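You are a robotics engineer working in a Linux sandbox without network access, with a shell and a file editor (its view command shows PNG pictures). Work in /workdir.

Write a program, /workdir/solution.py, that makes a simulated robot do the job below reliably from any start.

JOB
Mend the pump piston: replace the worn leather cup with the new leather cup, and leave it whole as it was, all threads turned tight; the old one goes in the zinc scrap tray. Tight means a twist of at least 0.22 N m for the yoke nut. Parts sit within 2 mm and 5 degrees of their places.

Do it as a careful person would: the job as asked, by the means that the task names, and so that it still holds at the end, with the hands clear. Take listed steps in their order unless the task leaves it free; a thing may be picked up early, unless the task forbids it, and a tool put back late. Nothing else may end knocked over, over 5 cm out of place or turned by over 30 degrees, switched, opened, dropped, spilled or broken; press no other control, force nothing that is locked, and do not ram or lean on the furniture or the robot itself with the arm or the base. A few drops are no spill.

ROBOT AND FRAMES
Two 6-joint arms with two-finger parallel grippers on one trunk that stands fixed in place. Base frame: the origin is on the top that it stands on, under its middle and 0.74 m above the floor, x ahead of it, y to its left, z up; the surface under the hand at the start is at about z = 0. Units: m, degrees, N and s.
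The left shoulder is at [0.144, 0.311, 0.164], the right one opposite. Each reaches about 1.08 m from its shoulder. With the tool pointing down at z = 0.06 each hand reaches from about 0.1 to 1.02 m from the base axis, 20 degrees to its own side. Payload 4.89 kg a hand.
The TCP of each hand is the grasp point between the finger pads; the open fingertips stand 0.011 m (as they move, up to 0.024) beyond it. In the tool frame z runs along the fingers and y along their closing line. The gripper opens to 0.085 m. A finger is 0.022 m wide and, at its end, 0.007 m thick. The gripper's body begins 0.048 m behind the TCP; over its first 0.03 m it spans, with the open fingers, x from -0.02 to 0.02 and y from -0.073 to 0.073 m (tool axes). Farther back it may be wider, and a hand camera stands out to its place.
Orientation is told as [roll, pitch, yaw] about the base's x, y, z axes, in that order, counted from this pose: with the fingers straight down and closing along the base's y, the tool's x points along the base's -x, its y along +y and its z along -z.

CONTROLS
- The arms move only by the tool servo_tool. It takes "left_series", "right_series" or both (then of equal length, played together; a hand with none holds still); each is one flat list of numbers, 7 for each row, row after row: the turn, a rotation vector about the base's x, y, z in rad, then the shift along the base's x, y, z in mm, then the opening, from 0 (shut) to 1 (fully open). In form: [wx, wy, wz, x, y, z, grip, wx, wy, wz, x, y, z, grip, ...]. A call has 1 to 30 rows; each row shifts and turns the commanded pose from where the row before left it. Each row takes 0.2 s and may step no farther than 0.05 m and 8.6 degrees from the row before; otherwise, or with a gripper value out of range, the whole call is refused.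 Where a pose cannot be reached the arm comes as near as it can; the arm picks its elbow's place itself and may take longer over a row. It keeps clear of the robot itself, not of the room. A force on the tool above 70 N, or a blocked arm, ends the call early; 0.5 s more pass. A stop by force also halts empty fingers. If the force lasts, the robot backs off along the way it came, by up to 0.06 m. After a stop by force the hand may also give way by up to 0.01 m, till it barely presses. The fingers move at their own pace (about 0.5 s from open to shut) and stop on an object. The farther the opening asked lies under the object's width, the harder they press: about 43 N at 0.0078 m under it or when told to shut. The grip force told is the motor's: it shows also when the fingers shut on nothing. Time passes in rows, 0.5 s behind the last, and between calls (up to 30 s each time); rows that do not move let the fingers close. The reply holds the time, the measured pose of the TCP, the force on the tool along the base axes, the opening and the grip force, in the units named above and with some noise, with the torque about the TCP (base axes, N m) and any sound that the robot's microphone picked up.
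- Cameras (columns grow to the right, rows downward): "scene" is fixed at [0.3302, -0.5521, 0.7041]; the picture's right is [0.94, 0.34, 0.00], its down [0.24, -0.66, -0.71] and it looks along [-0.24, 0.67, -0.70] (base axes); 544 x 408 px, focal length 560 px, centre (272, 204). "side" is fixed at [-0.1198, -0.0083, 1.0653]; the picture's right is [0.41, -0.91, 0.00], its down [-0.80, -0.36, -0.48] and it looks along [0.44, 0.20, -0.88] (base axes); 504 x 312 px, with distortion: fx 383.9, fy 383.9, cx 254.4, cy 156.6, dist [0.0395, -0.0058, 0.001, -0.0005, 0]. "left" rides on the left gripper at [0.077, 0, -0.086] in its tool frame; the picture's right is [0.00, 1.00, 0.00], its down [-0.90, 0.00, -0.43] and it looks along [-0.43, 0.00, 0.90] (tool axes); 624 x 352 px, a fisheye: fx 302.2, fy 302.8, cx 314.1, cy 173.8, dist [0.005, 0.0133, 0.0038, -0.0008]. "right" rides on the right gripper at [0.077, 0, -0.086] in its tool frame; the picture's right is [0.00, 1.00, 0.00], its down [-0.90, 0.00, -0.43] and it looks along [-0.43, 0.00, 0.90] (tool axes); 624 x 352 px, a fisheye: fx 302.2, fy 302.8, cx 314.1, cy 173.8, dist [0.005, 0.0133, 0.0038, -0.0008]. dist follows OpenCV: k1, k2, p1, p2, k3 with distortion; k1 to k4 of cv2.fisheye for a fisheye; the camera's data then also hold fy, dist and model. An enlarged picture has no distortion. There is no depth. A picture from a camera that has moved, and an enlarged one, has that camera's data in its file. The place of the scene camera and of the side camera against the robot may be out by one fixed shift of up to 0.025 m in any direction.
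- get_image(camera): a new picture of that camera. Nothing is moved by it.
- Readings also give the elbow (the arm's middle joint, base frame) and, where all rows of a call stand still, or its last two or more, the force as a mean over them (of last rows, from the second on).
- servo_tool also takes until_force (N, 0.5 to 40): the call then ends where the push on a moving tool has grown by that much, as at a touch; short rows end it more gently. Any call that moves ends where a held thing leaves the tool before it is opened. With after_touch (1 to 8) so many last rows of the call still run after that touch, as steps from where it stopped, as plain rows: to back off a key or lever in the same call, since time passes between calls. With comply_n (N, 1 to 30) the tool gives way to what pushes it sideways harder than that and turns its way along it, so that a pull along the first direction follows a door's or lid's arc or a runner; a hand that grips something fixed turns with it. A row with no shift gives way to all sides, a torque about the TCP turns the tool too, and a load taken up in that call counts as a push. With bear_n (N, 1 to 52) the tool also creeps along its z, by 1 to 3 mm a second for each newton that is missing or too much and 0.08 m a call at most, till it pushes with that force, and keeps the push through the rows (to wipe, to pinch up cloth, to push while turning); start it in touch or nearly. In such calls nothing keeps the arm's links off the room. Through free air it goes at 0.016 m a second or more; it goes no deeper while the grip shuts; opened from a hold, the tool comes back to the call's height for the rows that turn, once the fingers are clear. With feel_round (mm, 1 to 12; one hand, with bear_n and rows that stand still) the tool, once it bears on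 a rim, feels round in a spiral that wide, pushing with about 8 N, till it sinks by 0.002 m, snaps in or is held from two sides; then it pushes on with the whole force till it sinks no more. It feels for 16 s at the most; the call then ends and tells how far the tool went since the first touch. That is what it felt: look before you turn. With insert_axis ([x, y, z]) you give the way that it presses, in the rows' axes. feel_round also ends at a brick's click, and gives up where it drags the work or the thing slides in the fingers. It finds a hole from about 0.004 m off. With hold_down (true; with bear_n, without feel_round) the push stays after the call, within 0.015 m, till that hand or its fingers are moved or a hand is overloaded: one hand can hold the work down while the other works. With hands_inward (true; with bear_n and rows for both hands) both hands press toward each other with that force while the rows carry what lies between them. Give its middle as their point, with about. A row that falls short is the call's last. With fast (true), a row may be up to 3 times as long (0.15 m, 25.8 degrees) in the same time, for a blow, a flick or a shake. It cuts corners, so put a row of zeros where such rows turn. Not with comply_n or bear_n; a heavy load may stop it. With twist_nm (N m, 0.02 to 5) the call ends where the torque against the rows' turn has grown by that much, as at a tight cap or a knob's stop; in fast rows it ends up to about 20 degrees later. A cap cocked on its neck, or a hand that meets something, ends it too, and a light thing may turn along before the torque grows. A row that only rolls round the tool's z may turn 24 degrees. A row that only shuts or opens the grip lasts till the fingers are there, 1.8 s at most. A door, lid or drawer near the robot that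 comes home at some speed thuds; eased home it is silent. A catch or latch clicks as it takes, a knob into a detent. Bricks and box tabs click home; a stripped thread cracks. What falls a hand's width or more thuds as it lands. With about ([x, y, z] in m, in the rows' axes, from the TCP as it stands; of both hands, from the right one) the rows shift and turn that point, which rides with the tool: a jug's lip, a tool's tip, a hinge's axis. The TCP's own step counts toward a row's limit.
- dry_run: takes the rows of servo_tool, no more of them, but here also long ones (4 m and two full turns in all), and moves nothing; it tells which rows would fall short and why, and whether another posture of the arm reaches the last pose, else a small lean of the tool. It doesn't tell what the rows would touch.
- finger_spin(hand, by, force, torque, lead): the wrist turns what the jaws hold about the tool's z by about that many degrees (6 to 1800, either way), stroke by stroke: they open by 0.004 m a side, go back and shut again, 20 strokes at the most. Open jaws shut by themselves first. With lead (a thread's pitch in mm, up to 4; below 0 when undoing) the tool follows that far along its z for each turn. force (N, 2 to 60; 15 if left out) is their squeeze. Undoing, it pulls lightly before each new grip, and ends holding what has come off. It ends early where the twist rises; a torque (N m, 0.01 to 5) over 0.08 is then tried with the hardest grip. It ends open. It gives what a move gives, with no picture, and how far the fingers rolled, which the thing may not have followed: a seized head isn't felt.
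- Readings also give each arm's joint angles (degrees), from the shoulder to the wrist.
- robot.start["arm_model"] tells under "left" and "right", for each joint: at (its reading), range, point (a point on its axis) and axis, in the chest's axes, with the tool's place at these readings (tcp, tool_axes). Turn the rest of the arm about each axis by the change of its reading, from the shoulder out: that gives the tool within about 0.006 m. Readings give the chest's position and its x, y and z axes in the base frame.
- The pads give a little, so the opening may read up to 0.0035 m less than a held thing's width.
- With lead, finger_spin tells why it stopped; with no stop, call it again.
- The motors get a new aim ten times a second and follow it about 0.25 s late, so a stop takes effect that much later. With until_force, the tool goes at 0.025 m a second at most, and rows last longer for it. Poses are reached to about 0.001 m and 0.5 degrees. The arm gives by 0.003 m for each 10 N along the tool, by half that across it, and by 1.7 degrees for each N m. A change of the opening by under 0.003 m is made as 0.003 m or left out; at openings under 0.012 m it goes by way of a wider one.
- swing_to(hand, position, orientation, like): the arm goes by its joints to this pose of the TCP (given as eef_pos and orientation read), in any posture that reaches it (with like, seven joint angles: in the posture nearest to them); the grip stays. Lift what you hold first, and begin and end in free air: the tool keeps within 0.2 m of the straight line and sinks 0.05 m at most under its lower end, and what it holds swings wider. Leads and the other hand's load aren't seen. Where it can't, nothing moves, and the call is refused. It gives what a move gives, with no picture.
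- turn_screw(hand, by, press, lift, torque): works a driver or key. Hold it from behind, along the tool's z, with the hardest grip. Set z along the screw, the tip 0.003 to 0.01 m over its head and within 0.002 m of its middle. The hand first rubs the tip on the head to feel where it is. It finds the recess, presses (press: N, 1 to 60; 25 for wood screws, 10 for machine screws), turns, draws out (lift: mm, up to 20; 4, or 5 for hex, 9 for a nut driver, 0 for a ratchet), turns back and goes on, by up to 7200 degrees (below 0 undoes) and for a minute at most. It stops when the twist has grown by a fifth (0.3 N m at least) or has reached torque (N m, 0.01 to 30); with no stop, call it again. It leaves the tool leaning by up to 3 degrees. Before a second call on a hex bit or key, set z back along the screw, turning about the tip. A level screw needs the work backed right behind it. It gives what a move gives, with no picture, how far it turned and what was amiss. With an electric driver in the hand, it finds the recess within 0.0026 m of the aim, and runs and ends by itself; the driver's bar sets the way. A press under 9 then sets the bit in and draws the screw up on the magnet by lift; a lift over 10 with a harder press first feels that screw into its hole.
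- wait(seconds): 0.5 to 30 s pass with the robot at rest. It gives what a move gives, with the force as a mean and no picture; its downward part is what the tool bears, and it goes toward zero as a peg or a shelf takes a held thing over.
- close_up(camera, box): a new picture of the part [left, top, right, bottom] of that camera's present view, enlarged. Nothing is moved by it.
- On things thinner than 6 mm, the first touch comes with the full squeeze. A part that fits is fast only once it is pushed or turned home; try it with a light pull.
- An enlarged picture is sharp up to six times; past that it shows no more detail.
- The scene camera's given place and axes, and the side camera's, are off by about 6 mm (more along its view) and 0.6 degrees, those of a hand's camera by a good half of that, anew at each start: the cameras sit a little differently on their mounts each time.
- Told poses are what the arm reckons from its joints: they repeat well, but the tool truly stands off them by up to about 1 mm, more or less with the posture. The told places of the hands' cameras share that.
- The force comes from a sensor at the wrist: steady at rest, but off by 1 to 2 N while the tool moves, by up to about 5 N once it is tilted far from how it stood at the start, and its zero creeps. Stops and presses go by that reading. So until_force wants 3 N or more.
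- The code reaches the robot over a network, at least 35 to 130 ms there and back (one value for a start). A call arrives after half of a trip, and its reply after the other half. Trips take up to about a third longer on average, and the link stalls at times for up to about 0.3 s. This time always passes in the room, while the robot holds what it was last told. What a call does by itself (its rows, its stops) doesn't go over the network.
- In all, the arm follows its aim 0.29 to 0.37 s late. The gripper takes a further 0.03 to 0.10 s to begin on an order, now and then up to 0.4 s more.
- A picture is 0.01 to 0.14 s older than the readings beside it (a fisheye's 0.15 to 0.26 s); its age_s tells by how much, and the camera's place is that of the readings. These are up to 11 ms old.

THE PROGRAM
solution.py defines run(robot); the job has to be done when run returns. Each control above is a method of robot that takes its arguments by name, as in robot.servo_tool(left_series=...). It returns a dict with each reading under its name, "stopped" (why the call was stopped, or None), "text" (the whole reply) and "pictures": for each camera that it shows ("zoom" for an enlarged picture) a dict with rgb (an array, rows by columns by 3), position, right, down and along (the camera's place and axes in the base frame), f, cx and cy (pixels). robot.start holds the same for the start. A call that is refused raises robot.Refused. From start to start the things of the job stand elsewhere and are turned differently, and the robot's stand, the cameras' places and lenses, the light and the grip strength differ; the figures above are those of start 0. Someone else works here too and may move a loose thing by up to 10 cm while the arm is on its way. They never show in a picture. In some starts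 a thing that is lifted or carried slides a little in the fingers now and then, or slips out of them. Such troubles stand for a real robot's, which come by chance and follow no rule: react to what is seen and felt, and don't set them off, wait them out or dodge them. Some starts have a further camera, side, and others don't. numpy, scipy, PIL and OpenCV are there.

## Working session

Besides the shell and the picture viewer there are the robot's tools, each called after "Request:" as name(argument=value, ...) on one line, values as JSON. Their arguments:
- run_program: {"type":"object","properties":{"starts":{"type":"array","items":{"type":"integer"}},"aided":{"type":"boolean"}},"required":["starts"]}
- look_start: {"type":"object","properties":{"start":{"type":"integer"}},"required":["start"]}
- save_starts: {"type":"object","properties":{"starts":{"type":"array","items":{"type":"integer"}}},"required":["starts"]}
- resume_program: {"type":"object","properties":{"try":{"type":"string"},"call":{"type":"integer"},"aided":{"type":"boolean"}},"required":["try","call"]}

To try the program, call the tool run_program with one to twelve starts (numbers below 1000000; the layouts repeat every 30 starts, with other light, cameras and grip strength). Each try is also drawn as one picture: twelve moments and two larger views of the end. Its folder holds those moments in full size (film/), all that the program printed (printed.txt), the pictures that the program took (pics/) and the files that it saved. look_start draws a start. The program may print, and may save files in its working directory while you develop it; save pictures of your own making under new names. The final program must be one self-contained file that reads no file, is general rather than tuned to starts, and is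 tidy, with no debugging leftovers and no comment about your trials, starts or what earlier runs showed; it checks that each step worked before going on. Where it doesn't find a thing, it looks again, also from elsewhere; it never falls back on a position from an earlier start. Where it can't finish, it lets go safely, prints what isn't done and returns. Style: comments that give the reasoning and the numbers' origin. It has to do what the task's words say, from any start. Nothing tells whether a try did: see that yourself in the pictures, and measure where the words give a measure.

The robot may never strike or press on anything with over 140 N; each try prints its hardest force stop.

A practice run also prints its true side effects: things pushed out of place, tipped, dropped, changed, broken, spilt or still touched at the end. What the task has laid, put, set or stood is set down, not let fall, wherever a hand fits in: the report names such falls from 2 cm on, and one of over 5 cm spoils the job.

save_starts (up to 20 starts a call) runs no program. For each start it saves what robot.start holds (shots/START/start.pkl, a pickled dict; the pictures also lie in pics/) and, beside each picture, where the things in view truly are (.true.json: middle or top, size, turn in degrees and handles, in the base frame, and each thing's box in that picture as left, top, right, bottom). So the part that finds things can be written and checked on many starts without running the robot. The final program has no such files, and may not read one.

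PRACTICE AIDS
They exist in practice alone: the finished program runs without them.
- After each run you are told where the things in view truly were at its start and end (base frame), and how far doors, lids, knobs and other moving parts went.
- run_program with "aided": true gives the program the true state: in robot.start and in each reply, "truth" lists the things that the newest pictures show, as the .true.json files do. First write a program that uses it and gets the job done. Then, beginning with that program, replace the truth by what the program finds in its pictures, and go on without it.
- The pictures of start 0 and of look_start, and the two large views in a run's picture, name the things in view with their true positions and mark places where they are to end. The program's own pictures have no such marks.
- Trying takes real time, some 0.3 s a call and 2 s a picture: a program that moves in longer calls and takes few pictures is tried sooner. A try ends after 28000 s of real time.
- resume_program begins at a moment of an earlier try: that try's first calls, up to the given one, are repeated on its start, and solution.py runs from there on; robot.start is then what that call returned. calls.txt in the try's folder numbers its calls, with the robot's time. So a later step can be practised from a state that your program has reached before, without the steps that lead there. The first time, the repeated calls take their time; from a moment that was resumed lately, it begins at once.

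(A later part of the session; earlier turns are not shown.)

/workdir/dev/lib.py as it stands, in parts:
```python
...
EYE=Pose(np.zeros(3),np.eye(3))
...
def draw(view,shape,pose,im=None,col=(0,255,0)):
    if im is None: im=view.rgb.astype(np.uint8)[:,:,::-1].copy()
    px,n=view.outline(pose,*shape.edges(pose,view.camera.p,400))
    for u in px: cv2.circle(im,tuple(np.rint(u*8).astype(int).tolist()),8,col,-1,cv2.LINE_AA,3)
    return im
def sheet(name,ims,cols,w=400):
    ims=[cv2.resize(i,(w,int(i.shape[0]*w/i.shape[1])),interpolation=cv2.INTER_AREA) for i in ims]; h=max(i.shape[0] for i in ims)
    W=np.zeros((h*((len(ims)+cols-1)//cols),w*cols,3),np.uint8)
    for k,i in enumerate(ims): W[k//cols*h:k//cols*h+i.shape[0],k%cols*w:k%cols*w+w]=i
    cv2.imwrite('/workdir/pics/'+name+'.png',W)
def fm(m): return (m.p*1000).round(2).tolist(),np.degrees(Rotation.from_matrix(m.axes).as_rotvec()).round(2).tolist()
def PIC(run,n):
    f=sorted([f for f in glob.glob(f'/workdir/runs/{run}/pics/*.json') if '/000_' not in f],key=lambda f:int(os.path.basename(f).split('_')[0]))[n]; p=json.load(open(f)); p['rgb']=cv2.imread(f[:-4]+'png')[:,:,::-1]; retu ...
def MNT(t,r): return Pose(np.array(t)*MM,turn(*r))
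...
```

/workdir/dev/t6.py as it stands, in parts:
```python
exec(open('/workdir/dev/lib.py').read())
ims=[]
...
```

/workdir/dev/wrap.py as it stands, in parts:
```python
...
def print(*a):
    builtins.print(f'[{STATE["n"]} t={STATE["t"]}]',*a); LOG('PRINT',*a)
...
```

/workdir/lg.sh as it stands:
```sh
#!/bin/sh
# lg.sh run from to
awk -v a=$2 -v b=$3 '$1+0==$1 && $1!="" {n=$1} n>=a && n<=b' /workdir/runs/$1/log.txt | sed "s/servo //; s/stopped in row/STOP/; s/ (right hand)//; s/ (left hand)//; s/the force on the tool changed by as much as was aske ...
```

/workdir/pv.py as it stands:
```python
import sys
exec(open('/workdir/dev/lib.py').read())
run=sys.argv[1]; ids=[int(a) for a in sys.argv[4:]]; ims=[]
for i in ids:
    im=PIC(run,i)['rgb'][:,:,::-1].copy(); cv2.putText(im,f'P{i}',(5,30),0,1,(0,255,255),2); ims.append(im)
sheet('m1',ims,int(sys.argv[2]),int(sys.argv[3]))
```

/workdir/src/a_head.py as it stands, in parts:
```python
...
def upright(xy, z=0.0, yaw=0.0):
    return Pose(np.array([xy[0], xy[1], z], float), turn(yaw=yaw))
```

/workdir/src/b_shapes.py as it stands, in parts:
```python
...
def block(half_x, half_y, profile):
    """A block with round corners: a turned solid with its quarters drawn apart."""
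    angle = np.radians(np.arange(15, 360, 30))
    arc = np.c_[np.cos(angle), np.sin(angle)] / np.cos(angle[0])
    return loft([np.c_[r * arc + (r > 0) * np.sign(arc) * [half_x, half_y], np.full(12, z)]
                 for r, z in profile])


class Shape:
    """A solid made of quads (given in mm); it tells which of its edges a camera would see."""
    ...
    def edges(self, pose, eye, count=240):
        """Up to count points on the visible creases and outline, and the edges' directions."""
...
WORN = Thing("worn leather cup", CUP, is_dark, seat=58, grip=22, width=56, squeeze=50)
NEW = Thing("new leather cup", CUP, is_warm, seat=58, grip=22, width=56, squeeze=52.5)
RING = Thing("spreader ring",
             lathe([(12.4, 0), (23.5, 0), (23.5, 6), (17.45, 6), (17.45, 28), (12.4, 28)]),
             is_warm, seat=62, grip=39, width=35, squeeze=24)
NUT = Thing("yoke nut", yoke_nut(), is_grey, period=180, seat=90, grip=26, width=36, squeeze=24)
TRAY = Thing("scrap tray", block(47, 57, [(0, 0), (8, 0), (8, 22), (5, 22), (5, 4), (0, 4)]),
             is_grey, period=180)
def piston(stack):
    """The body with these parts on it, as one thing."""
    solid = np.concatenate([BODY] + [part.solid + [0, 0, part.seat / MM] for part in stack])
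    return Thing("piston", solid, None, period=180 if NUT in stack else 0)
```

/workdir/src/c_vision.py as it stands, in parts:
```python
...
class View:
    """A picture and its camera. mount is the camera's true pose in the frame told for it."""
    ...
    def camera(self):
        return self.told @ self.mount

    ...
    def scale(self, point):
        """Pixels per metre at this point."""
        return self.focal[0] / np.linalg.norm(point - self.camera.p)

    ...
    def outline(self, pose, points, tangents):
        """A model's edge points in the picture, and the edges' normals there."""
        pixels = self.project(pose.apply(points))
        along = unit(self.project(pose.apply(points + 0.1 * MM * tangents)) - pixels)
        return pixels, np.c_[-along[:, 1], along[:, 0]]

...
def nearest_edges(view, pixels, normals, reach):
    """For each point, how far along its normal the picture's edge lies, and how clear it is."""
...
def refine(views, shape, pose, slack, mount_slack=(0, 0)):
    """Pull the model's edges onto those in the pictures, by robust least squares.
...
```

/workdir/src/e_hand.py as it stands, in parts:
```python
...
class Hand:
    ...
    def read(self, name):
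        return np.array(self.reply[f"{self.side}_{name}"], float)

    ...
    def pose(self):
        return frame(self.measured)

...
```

```bash
cd /workdir; ./lg.sh 017_start6 96 104 170 | grep -v refine; echo; ./lg.sh 017_start18 78 92 170| grep -v refine; echo; ./lg.sh 017_start18 180 192 170| grep -v refine;  echo; ./lg.sh 017_start12 1 22 120 | grep -v TRUE | awk '/refine/{l=$0;next}{if(l)print l;l="";print}'; python pv.py 017_start12 4 380 0 1 2 3 4 5 6 7
```

```text
96 r t=184.2 1 [0.0,0.0,0.0] g24  -> [300.0,-0.2,100.7] [-0.2,-0.1,126.3] F [-0.2,-0.2,0.2] T 0.01 34.8 32.0
97 r t=186.9 2 [0.0,0.0,50.2] g24 u20 -> [300.2,-0.2,150.9] [-0.2,-0.1,126.3] F [0.1,0.0,-1.6] T -0.01 34.8 32.3
## put_aside
98 dry right every row is in reach
## set_down  
99 r t=188.9 10 [-120.1,0.1,-67.0] g24  -> [181.0,-0.4,173.6] [0.0,0.0,117.1] F [0.6,0.0,0.2] T 0.01 24.4 0.0 heard: thud STOP 6: the held thing left the tool; the comman
100 r t=189.8 1 [0.0,0.0,0.0] g24  -> [181.2,-0.5,173.4] [0.1,-0.1,117.2] F [0.4,0.1,-0.1] T -0.02 24.4 0.1
PRINT Setback: the spreader ring has left the fingers.
## back_off
101 r t=191.0 1 [0.0,0.0,0.0] g36  -> [181.2,-0.5,173.4] [0.1,-0.1,117.2] F [0.4,0.1,0.0] T -0.01 36.4 0.2
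102 r t=192.1 1 [0.0,0.0,6.4] g36 u15 -> [181.0,-0.4,180.0] [0.1,-0.1,117.2] F [0.2,0.0,-0.3] T 0.0 36.4 0.0
103 r t=195.1 8 [118.9,0.3,0.0] g85  -> [299.5,-0.1,180.3] [0.1,-0.1,117.2] F [-0.3,0.3,0.1] T 0.0 85.3 0.0
## on_piston spreader ring
104 P14  right [253,91,385,223]
      TRUE spreader ring [0.239,0.017,0.021] -54.0 105 [-0.011,0.052]
## survey spreader ring

78 l t=166.0 3 [0.0,0.0,5.0] g24 u5 -> [200.1,-50.9,129.5] [0.1,-0.1,31.5] F [0.1,0.7,-2.1] T 0.0 36.0 42.9
79 l t=167.0 1 [0.0,0.0,8.3] g24 u20 -> [199.9,-50.8,138.3] [0.1,-0.1,31.4] F [-0.2,0.4,-2.8] T 0.01 36.0 42.7
## put_aside
80 dry left every row is in reach
## set_down  
81 l t=168.6 12 [-100.0,-79.8,-67.0] g24  -> [151.4,-89.6,180.9] [-0.1,-0.4,24.9] F [0.2,-0.2,-0.3] T 0.0 24.1 0.1 STOP 5: the held thing left the tool; the commanded pos
82 l t=169.5 1 [0.0,0.0,0.0] g24  -> [151.3,-89.6,180.8] [-0.1,-0.4,24.9] F [-0.7,0.3,0.3] T 0.0 24.1 0.1
PRINT Setback: the yoke nut has left the fingers.
## back_off
83 l t=170.6 1 [0.0,0.0,0.0] g36  -> [151.3,-89.6,180.8] [-0.1,-0.4,24.9] F [-0.4,0.5,0.3] T 0.01 36.0 0.0
84 l t=171.6 1 [0.0,0.0,0.0] g36 u15 -> [151.4,-89.6,180.8] [-0.1,-0.4,24.9] F [-0.6,0.2,0.4] T 0.0 36.0 0.0
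85 l t=173.8 6 [48.7,39.5,-0.9] g85  -> [199.9,-50.1,180.3] [0.2,0.1,24.8] F [-0.6,-0.1,0.0] T 0.01 84.7 0.1
## on_piston yoke nut
86 P11  left [241,114,397,270]
      TRUE yoke nut [0.2,-0.05,0.119] -48.0 0 [0.099,0.139]
## lift_off yoke nut 
## unscrew
87 l t=181.5 30 [0.1,0.0,-10.1] g56  -> [200.4,-50.0,169.8] [0.0,0.1,-179.9] F [-0.1,0.3,0.5] T 0.01 56.1 0.1
## on_piston yoke nut
88 P12  left [237,119,403,285]
89 l t=184.2 6 [-0.1,-0.0,-10.4] g56  -> [200.2,-50.1,159.1] [-0.1,0.1,-137.9] F [-0.8,0.2,0.9] T 0.01 56.1 0.2
90 l t=186.3 1 [-0.0,0.0,-34.9] g56 u6 -> [200.3,-50.0,124.7] [-0.1,0.1,-138.1] F [-0.4,-0.2,0.1] T 0.01 56.1 0.0
91 l t=187.4 1 [0.0,0.0,0.0] g24  -> [200.1,-49.8,124.7] [-0.2,0.1,-138.1] F [-0.6,0.3,0.4] T 0.01 36.0 42.9
92 l t=189.7 8 [-0.0,-0.0,0.7] g24 {'fast': True} -> [200.2,-49.8,125.3] [0.1,0.1,31.2] F [-1.7,2.6,-0.5] T -0.23 36.4 42.3

180 dry left every row is in reach
181 l t=301.7 23 [99.2,79.4,-11.8] g55  -> [299.9,30.0,96.9] [0.2,0.0,-22.2] F [-0.4,0.8,-0.1] T 0.01 55.8 0.2
182 P26  left [249,103,389,244]
      TRUE spreader ring [0.318,0.094,0.014] -128.0 0 [0.0,0.028]
PRINT Setback: the spreader ring is no longer where it was.
## back_off
183 l t=303.4 1 [0.0,0.0,0.0] g68  -> [299.8,30.0,96.9] [0.2,0.0,-22.2] F [-0.4,0.6,0.0] T 0.01 68.3 0.0
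184 l t=307.4 3 [0.0,0.0,83.0] g68 u15 -> [300.0,30.3,180.4] [0.2,0.0,-22.2] F [-0.7,0.4,-0.3] T 0.0 68.3 0.0
## put_on spreader ring
185 l t=309.9 8 [-100.0,-80.2,-0.1] g85  -> [199.9,-50.0,179.5] [0.2,0.0,-22.2] F [-0.2,0.8,-0.3] T 0.0 85.3 0.1
## on_piston spreader ring
186 P27  left [252,99,385,233]
## survey spreader ring
187 l t=314.1 15 [99.9,100.1,200.1] g85  -> [300.2,50.4,380.1] [-0.2,19.9,0.1] F [-0.9,0.4,1.8] T 0.06 85.3 0.0
188 P28 get_image left 
189 P29  left [304,143,384,223]
    has_colour spreader ring True [ 1.27 -0.4 ]
## pick_up spreader ring 
190 dry left every row is in reach
191 l t=319.2 15 [17.6,43.5,-283.0] g55  -> [317.5,93.8,97.8] [0.0,0.0,0.0] F [0.1,0.4,0.0] T 0.01 55.1 0.1
192 P30  left [249,103,389,243]
    has_colour spreader ring True [ 1.46 -0.52]

1 l t=2.7 10 [-49.4,177.9,267.9] g85  -> [499.6,293.3,580.4] [-0.2,-0.1,0.1] F [0.2,-0.4,-0.4] T -0.01 85.1 0.1
## survey piston new cup scrap tray
2 r t=6.5 15 [-197.7,308.4,-16.4] g85  -> [299.5,49.2,379.7] [0.1,19.9,-0.1] F [-0.5,-1.6,0.8] T -0.09 85.1 0.1
3 P0 get_image right 
4 P1  right [231,54,320,142]
    refine 0.50 [195.5,0.7,0.3] [0.0,0.0,1.2]
5 P2  right [326,0,408,82]
    refine 0.18 [88.3,116.9,0.0] [0.0,0.0,20.6]
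6 P3  right [339,272,419,352]
    refine 0.24 [510.8,149.0,-0.1] [0.0,0.0,40.7]
7 P4  right [322,0,402,80]
    refine 0.41 [61.0,131.2,0.7] [0.0,0.0,0.0]
8 P5  right [240,60,320,140]
    refine 0.31 [185.6,-5.7,0.4] [0.0,0.0,0.0]
9 P6  right [198,256,278,336]
    refine 0.17 [526.1,-86.5,0.1] [0.0,0.0,0.0]
10 P7  right [92,62,193,163]
    refine 0.41 [195.7,-252.8,1.0] [0.0,0.0,2.0]
11 P8  right [92,62,193,163]
    refine 0.39 [195.6,-252.7,1.1] [0.0,0.0,1.8]
12 P9  right [145,73,257,185]
    refine 0.22 [232.9,-134.1,0.2] [0.0,0.0,-86.4]
13 r t=32.2 9 [60.1,-129.8,0.1] g85  -> [359.3,-80.5,380.3] [0.1,19.9,-0.1] F [-0.7,-0.5,0.6] T -0.04 85.1 0.1
14 P10 get_image right 
15 P11  right [332,11,417,96]
    refine 0.55 [194.3,2.1,0.5] [0.0,0.0,0.6]
16 P12  right [397,0,477,80]
    refine 0.21 [87.9,108.1,0.0] [0.0,0.0,-144.2]
17 P13  right [450,211,530,291]
    refine 0.14 [479.6,200.7,-0.1] [0.0,0.0,110.2]
18 P14  right [335,19,415,99]
    refine 0.28 [181.5,14.2,0.0] [0.0,0.0,0.0]
19 P15  right [393,0,473,80]
    refine 0.40 [60.6,133.7,0.7] [0.0,0.0,0.0]
20 P16  right [445,212,525,292]
    refine 0.19 [516.7,244.4,-0.1] [0.0,0.0,0.0]
21 P17  right [155,17,265,128]
    refine 0.41 [195.4,-252.2,0.4] [0.0,0.0,2.9]
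22 P18  right [155,17,265,128]
```

View /workdir/pics/m1.png

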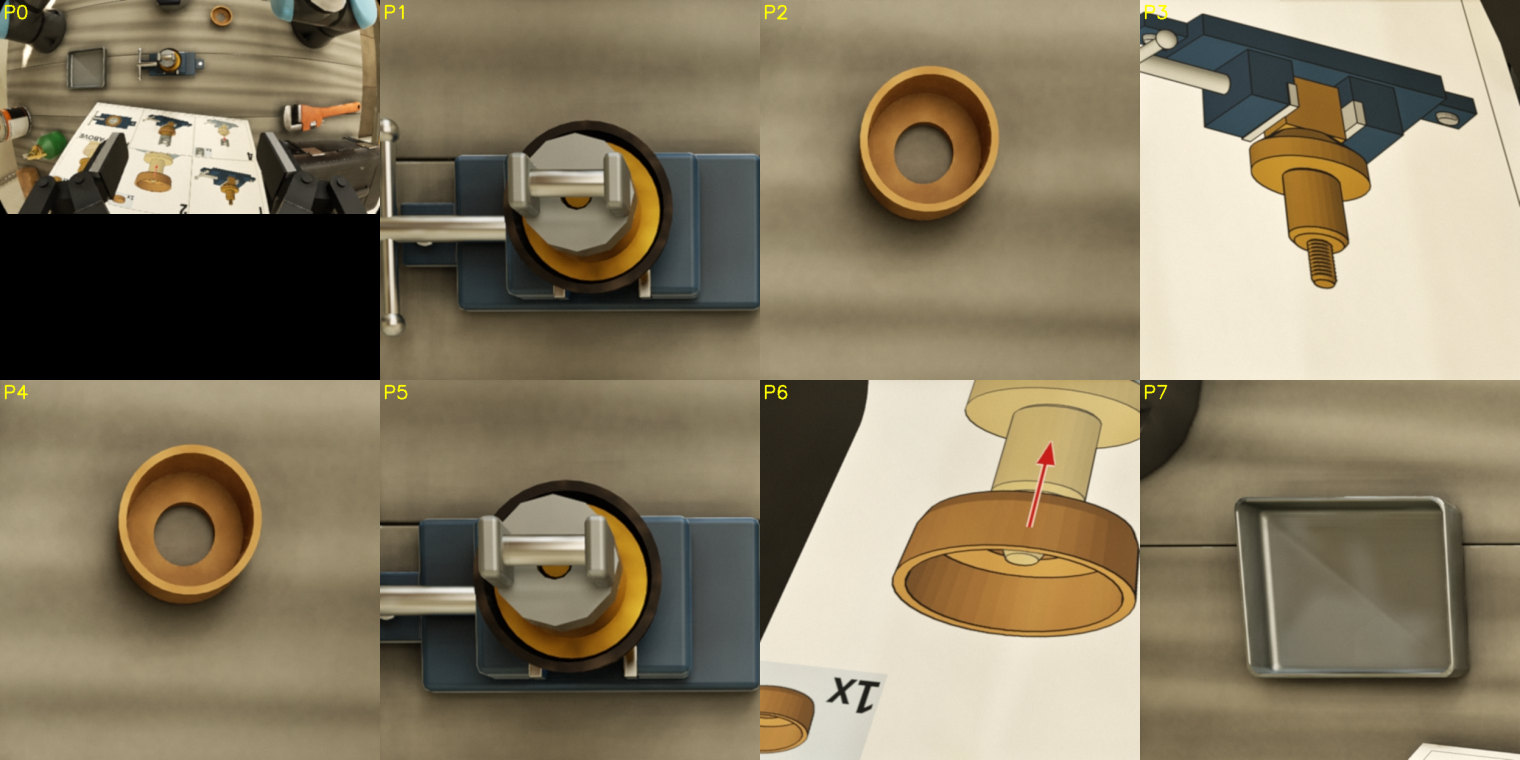

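```bash
cd /workdir && cat > dev/t5.py <<'E'
exec(open('/workdir/dev/lib.py').read())
ims=[]
for i,th,xy in ((1,piston([WORN,RING,NUT]),(.1955,0)),(4,NEW,(.061,.131)),(7,TRAY,(.1957,-.2528))):
    p=PIC('017_start12',i); v=View(p,EYE)
    for sl in (.5,10):
        f=refine([v],th.shape,upright(xy),(3,3,sl,0,0,th.yaw_slack)); f=refine([v],th.shape,f.pose,(3,3,sl,0,0,th.yaw_slack))
        px,n=v.outline(f.pose,*th.shape.edges(f.pose,v.camera.p)); m,c=nearest_edges(v,px,n,3)
        print(i,sl,round(f.support,2),fm(f.pose),c.mean().round(2),np.percentile(abs(m),[50,75,90]).round(2),round(v.scale(f.pose.p)))
    ims.append(draw(v,th.shape,f.pose))
print({k:v for k,v in p.items() if k!='rgb'})
sheet('m1',ims,3,560)
E
python dev/t5.py
```

```text
1 0.5 0.51 ([195.23, 0.65, 0.27], [0.0, 0.0, 2.36]) 0.91 [1.49 2.68 3.58] 3912
1 10 0.8 ([196.71, 1.25, 10.67], [0.0, 0.0, -0.39]) 0.96 [0.44 1.07 1.92] 3997
4 0.5 0.42 ([60.73, 131.0, 0.6], [0.0, 0.0, 0.0]) 0.89 [1.75 3.23 3.83] 3403
4 10 0.85 ([65.61, 129.69, 11.95], [0.0, 0.0, 0.0]) 0.95 [0.26 0.53 1.71] 3484
7 0.5 0.53 ([196.69, -251.05, 1.4], [0.0, 0.0, 0.04]) 0.89 [1.01 2.68 3.43] 2073
7 10 0.52 ([196.75, -250.64, 2.02], [0.0, 0.0, 0.05]) 0.89 [1.07 2.8  3.5 ] 2076
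{'position': [0.2572, 0.0494, 0.4878], 'right': [0.0016, 1.0, 0.0006], 'down': [0.9952, -0.0017, 0.0974], 'along': [0.0974, 0.0004, -0.9952], 'f': 1191.7, 'cx': 1128.0, 'cy': 617.5, 'age_s': 0.23}
```

View /workdir/pics/m1.png

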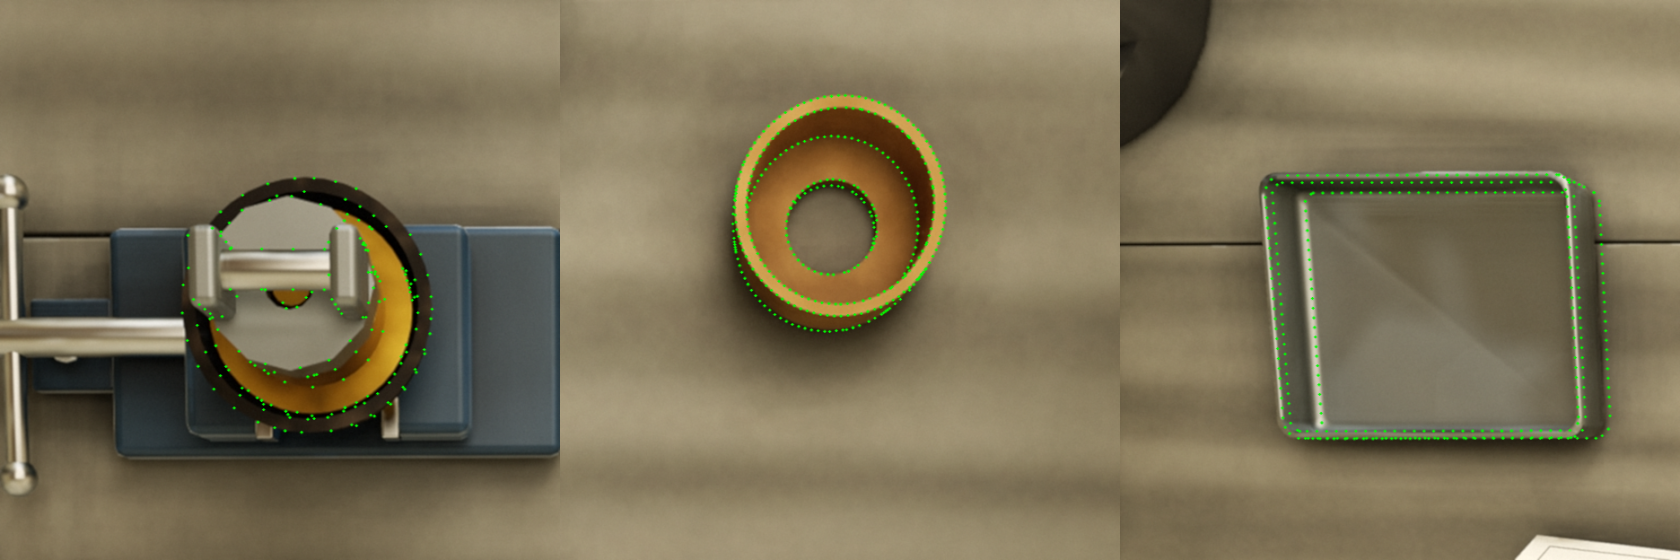

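```bash
cd /workdir && ./lg.sh 017_start18 93 97 170| grep -v refine; grep -n -A22 "## start_nut" runs/017_start7/log.txt | grep -o "^[0-9]*-[0-9]* " | tail -1;  ./lg.sh 017_start7 182 196 170| grep -v "refine\|^#"; echo ...; ./lg.sh 017_start7 234 248 330| grep -v "^#" | awk '/refine/{l=$0;next}{if(l)print l;l="";print}'; grep finge runs/017_start18/log.txt | cut -c1-330; ls runs/017_start7/film
```

```text
93 l t=190.9 3 [0.0,0.0,5.0] g24 u5 -> [200.2,-49.8,125.3] [0.1,0.1,31.2] F [-0.7,1.0,-0.5] T -0.1 36.4 43.3 STOP 3: force
94 l t=192.0 1 [0.0,0.0,0.0] g47  -> [200.2,-49.8,125.3] [0.1,0.1,31.7] F [-0.2,0.8,-0.7] T 0.0 46.9 0.1
95 l t=194.3 8 [-0.1,-0.3,0.0] g47 {'fast': True} -> [200.2,-49.9,125.2] [-0.1,0.1,-148.1] F [0.2,0.1,-0.5] T 0.01 47.3 0.1
96 l t=195.5 1 [0.0,0.0,0.0] g24  -> [200.1,-49.8,125.4] [-0.2,0.1,-148.0] F [-0.2,0.7,0.6] T 0.0 36.0 42.8
97 l t=197.8 8 [-0.0,-0.0,0.7] g24 {'fast': True} -> [200.2,-50.0,125.7] [-0.1,-0.1,31.5] F [-0.1,1.4,0.1] T -0.18 36.4 43.0
365-183 
182 r t=302.7 1 [0.0,0.0,0.0] g24  -> [319.4,80.4,26.3] [0.2,0.0,49.5] F [-0.6,-0.3,0.4] T 0.0 36.0 37.1
183 r t=304.1 3 [0.0,0.0,30.0] g24  -> [320.0,80.4,56.0] [0.2,0.0,49.5] F [-0.5,0.0,-1.4] T -0.02 36.0 37.3
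184 r t=310.0 26 [-119.7,19.4,96.9] g24  -> [200.1,99.4,153.4] [0.1,0.0,-165.0] F [-0.7,0.0,-1.0] T 0.0 36.0 36.9
185 P33  right [212,151,413,352]
      TRUE yoke nut [0.2,0.099,0.147] 105.0 0 [0.127,0.167]
    in_hand [0.3,-0.1,-26.4] [-0.1,-0.2,0.1]
186 r t=312.5 4 [0.2,0.2,-20.7] g24  -> [201.0,100.1,132.5] [0.3,0.5,-165.0] F [-0.9,0.1,-1.0] T 0.0 36.0 36.8
187 r t=314.2 7 [-0.2,-0.0,-12.0] g24 u5 -> [200.7,100.2,126.7] [0.2,0.5,-165.0] F [-1.0,0.0,-1.0] T 0.0 36.0 37.3 STOP 6: force
188 r t=315.1 1 [0.0,0.0,0.0] g24  -> [200.6,100.1,126.8] [0.3,0.5,-165.0] F [-0.6,0.0,-1.1] T 0.0 36.0 36.7
189 r t=318.2 12 [0.0,0.0,0.0] g24 {'bear_n': 5} -> [200.5,99.3,124.7] [0.3,0.5,105.0] F [-1.0,-1.4,3.3] T 0.03 36.0 37.2
190 r t=319.8 3 [0.0,0.0,5.0] g24 u8 -> [200.5,99.3,124.7] [0.3,0.5,105.1] F [-0.7,-0.6,-0.4] T -0.04 36.0 36.9 STOP 3: force
191 r t=320.7 1 [0.0,0.0,0.0] g24  -> [200.5,99.3,124.7] [0.3,0.5,105.1] F [-0.6,-0.2,0.4] T -0.04 36.0 36.6
192 r t=321.9 1 [0.0,0.0,0.0] g48  -> [200.5,99.3,124.7] [0.3,0.5,105.1] F [-0.5,-0.2,0.5] T 0.0 48.3 0.1
193 r t=323.4 4 [-0.4,0.7,45.3] g56  -> [200.3,100.5,170.2] [0.0,-0.2,105.1] F [0.0,0.3,0.2] T -0.02 56.4 0.1
194 P34  right [230,113,396,280]
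      TRUE yoke nut [0.2,0.1,0.118] 15.0 0 [0.098,0.138]
195 r t=325.1 1 [-0.1,-0.1,-10.3] g56  -> [200.6,100.2,160.4] [0.0,-0.2,104.6] F [-0.4,-0.3,0.5] T 0.0 56.4 0.1
196 r t=327.2 2 [-0.1,-0.1,-35.2] g56 u6 -> [199.6,100.2,124.6] [0.0,-0.2,104.6] F [-0.4,0.1,1.0] T 0.0 56.4 0.1
...
234 r t=401.4 23 [0.1,-0.1,-0.7] g24 {'fast': False,'twist_nm': 0.15} -> [200.7,99.7,117.0] [0.0,-0.3,-28.7] F [3.4,-1.7,0.1] T 0.03 36.0 36.6
235 r t=403.4 1 [0.0,0.0,0.0] g47  -> [200.7,99.7,116.9] [0.0,-0.3,-28.8] F [-0.7,0.1,0.1] T 0.0 47.1 0.1
236 r t=405.8 8 [0.0,0.0,0.2] g47 {'fast': True} -> [199.7,100.7,117.9] [0.1,0.0,151.5] F [0.1,-0.3,0.3] T -0.02 47.1 0.0
237 r t=406.9 1 [0.0,0.0,0.0] g24  -> [199.5,100.3,117.8] [0.1,0.0,151.6] F [-0.4,-0.5,0.2] T 0.0 36.0 37.0
238 r t=412.3 23 [0.1,-0.2,-0.8] g24 {'fast': False,'twist_nm': 0.15} -> [200.7,99.6,116.7] [0.0,-0.3,-28.7] F [3.5,-1.8,0.3] T 0.03 36.0 37.2
239 r t=413.8 1 [0.0,0.0,0.0] g47  -> [200.7,99.5,116.7] [0.0,-0.3,-28.9] F [-0.4,0.3,0.7] T 0.0 47.1 0.1
240 r t=416.2 8 [0.0,0.0,-0.1] g47 {'fast': True} -> [199.5,100.6,117.8] [0.1,0.1,151.6] F [-0.2,-0.3,0.3] T -0.01 47.1 0.1
241 r t=417.3 1 [0.0,0.0,0.0] g24  -> [199.3,100.2,117.7] [0.1,0.1,151.2] F [-2.5,-4.2,3.0] T 0.01 36.0 37.2
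242 r t=421.9 23 [0.1,-0.2,-0.8] g24 {'fast': False,'twist_nm': 0.15} -> [199.7,99.9,117.1] [-0.2,-0.2,8.1] F [-2.9,1.3,0.5] T -0.04 36.0 36.7 STOP 21: the torque grew by the amount asked; the commanded pose is now the measured one
243 finge r t=435.8 1 [0,0,0] g0 {'by': 90,'force': 40,'torque': 0.35,'lead': 1.5} -> [199.3,100.1,117.1] [0.1,-0.3,-16.2] F [-0.9,-0.3,0.3] T 0.0 54.0 0.2 fingers rolled: 12.0 strokes: 2 stopped: the twist at the wrist rose to the torque asked for
244 r t=437.4 1 [0.0,0.0,0.0] g56  -> [199.3,100.1,117.0] [0.1,-0.3,-16.2] F [-0.7,-0.1,0.2] T 0.0 57.3 0.0
245 r t=439.0 4 [0.0,0.0,40.0] g56  -> [199.2,100.2,157.1] [0.1,-0.3,-16.2] F [-0.2,-0.2,-0.2] T -0.01 57.3 0.2
246 P35  right [223,124,401,302]
      TRUE yoke nut [0.2,0.1,0.11] 83.0 0 [0.09,0.13]
    refine 0.85 [200.2,99.9,89.5] [0.0,-0.2,173.1]
PRINT Done: the new cup is fitted,the nut is tight and the worn cup lies in the tray.
247 r t=440.7 1 [0.0,0.0,0.0] g69  -> [199.3,100.2,157.0] [0.1,-0.3,-16.2] F [-0.2,-0.1,-0.1] T -0.02 69.3 0.0
248 r t=442.4 1 [0.0,0.0,22.9] g69 u15 -> [199.3,100.1,180.4] [0.1,-0.3,-16.2] F [-0.5,-0.5,0.1] T -0.01 69.3 0.0
PRINT Setback: the yoke nut has left the fingers.
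277 finge l t=476.3 1 [0, 0, 0] g0 {'by': 90, 'force': 40, 'torque': 0.35, 'lead': 1.5} -> [200.0, -50.2, 117.4] [0.1, -0.1, -2.9] F [-0.7, 0.7, -0.8] T 0.01 54.4 0.0 fingers rolled: 1.0 strokes: 2 stopped: the twist at the wrist rose to the torque asked for
00_0s.png
01_37s.png
02_61s.png
03_88s.png
04_109s.png
05_137s.png
06_162s.png
07_200s.png
08_243s.png
09_304s.png
10_357s.png
11_442s.png
```

View /workdir/runs/017_start7/film.png

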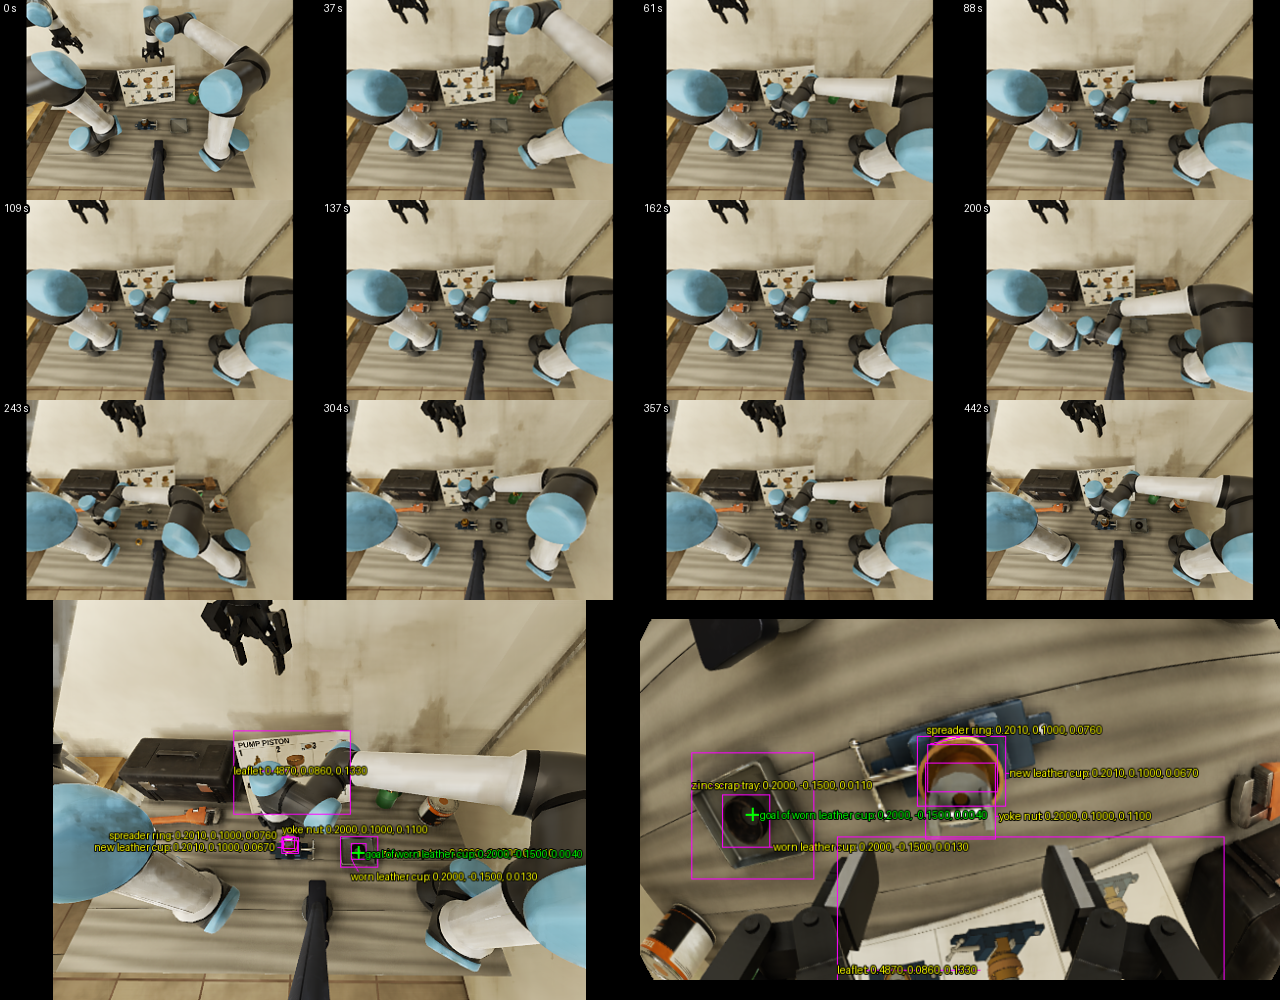

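```bash
cd /workdir; ./lg.sh 017_start18 98 104 150| grep -v refine; echo; grep "servo l.* g24 {'fast" runs/017_start18/log.txt | sed 's/.* T \([-0-9.]*\).*/\1/' | tr '\n' ' '; grep -h mount runs/017_*/log.txt; cat > dev/t5.py <<'E'
exec(open('/workdir/dev/lib.py').read())
a=PIC('017_start12',1)['rgb'][:,:,::-1]
ims=[cv2.imread('/workdir/runs/017_start7/film/01_37s.png'),cv2.imread('/workdir/runs/017_start6/film/07_'+sorted(os.listdir('/workdir/runs/017_start6/film'))[7][3:]),cv2.imread('/workdir/runs/017_start18/film/'+sorted(os.listdir('/workdir/runs/017_start18/film'))[7]),cv2.imread('/workdir/start0/pics/000_scene.png')]
sheet('m1',ims,2,700)
E
python dev/t5.py
```

```text
98 l t=198.9 3 [0.0,0.0,5.0] g24 u5 -> [200.2,-49.9,125.7] [-0.1,-0.1,31.7] F [-0.6,0.6,0.1] T 0.02 36.4 42.7 STOP 3: force
99 l t=200.0 1 [0.0,0.0,0.0] g47  -> [200.2,-50.0,125.7] [-0.1,-0.1,31.7] F [0.0,0.7,0.0] T 0.01 46.9 0.2
100 l t=202.3 8 [-0.1,-0.2,0.4] g47 {'fast': True} -> [200.2,-49.9,125.4] [0.1,-0.2,-148.2] F [-0.7,0.7,0.0] T 0.0 46.9 0.1
101 l t=203.4 1 [0.0,0.0,0.0] g24  -> [200.1,-49.8,125.6] [0.1,-0.2,-148.1] F [-0.3,1.0,0.3] T 0.0 36.4 42.7
102 l t=205.7 8 [-0.0,-0.0,0.7] g24 {'fast': True} -> [199.9,-50.0,125.9] [0.1,-0.1,31.7] F [-1.5,0.5,0.7] T 0.0 36.4 42.5
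103 l t=207.1 3 [0.0,0.0,5.0] g24 u5 -> [199.7,-50.0,131.8] [0.1,-0.1,31.5] F [0.3,-0.4,-1.0] T -0.02 36.4 43.2
104 l t=208.0 1 [0.0,0.0,6.5] g24 u20 -> [199.7,-49.9,138.1] [0.1,-0.1,31.5] F [-0.7,0.5,-1.9] T 0.01 36.4 43.0
## put_aside

-0.01 -0.03 0.0 -0.04 -0.03 -0.03 -0.04 -0.03 -0.05 -0.03 -0.04 -0.04 -0.04 0.0 -0.23 -0.18 0.0 0.05 0.03 0.04 0.06 0.05 0.04 0.05 0.03 0.06 0.0 -0.02 0.01 -0.39     refine 0.67 [200.1, -50.1, 0.1] [0.0, 0.0, -14.2] mount [-3.4, -4.7, 3.3] [-0.4, -0.2, -0.1]
276 servo l t=464.2 23 [0.0, 0.0, -0.7] g24 {'fast': False, 'twist_nm': 0.15} -> [199.9, -50.2, 117.6] [0.0, -0.1, 1.2] F [-0.1, 1.2, -0.7] T -0.39 36.0 43.1 stopped in row 6 (left hand): the torque grew by the amount asked; the commanded pose is now the measured one
    refine 0.84 [299.9, -0.1, 0.0] [0.0, 0.0, 1.3] mount [-3.7, 1.7, 2.0] [0.4, -0.0, 0.1]
    refine 0.86 [200.1, 100.0, 0.1] [0.0, 0.0, 1.0] mount [-0.4, -1.4, 4.6] [0.2, 0.0, -0.1]
242 servo r t=421.9 23 [0.1, -0.2, -0.8] g24 {'fast': False, 'twist_nm': 0.15} -> [199.7, 99.9, 117.1] [-0.2, -0.2, 8.1] F [-2.9, 1.3, 0.5] T -0.04 36.0 36.7 stopped in row 21 (right hand): the torque grew by the amount asked; the commanded pose is now the measured one
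```

View /workdir/pics/m1.png

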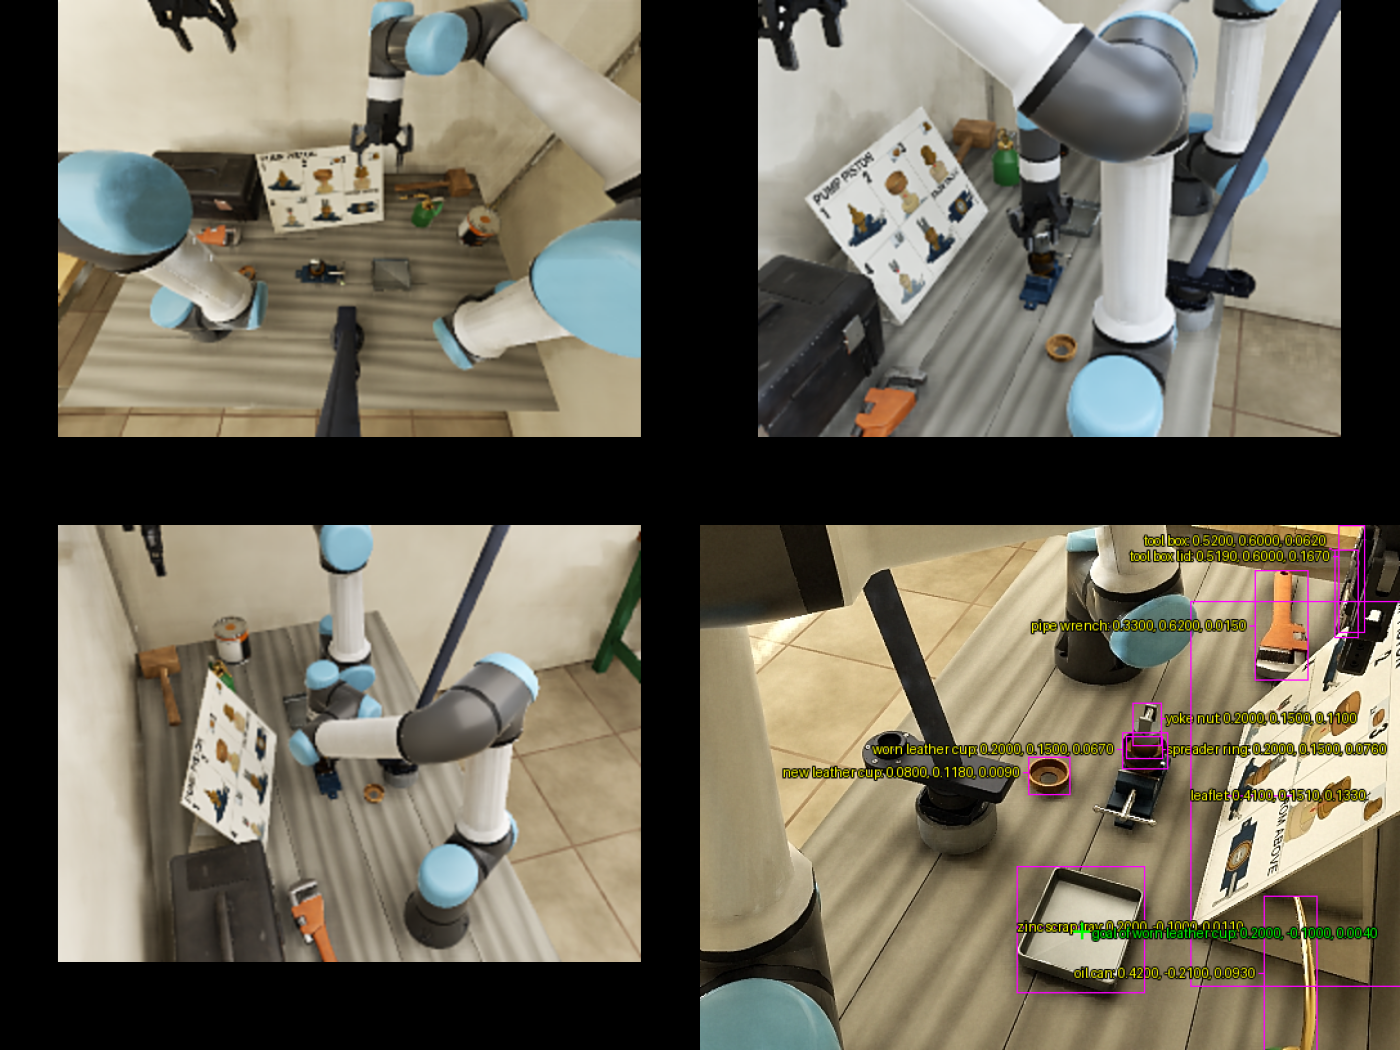

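```bash
cd /workdir && cat > dev/t6.py <<'E'
exec(open('/workdir/dev/lib.py').read())
M=MNT([-4.5,2.1,2.2],[.1,.1,.1]); o=np.array([.3009,-.0004,0])
def box(x,y,z):
    return block((x[1]-x[0])/2-1,(y[1]-y[0])/2-1,[(0,z[0]),(1,z[0]),(1,z[1]),(0,z[1])])+[sum(x)/2,sum(y)/2,0]
V=Shape(box((-35,35),(-60,60),(0,10)),box((-25,25),(-34,-10),(10,44)),box((-25,25),(10,34),(10,44)),box((-12,12),(-80,80),(0,5)),box((-5,5),(-84,-34),(22,32)),box((-36,36),(-86,-80),(24,30)))
T=Shape(block(47,57,[(0,0),(6.5,0),(8,22),(6.5,22),(5,4),(0,4)]))
ims=[]
for r,i in (('015_start6',3),('015_start6',7),('015_start6',5)):
    v=View(PIC(r,i),M); ims.append(draw(v,V,upright(o)))
v=View(PIC('017_start12',1),EYE); ims.append(draw(v,V,upright((.1967,.00125),.0107)))
v=View(PIC('013_start6',3),M); ims.append(draw(v,T,upright(o+[0,-.25,0])))
v=View(PIC('013_start6',0),M); ims.append(draw(v,V,upright(o))[110:240,220:350])
sheet('m1',ims,3,560)
E
python dev/t6.py
```

```text
(no output)
```

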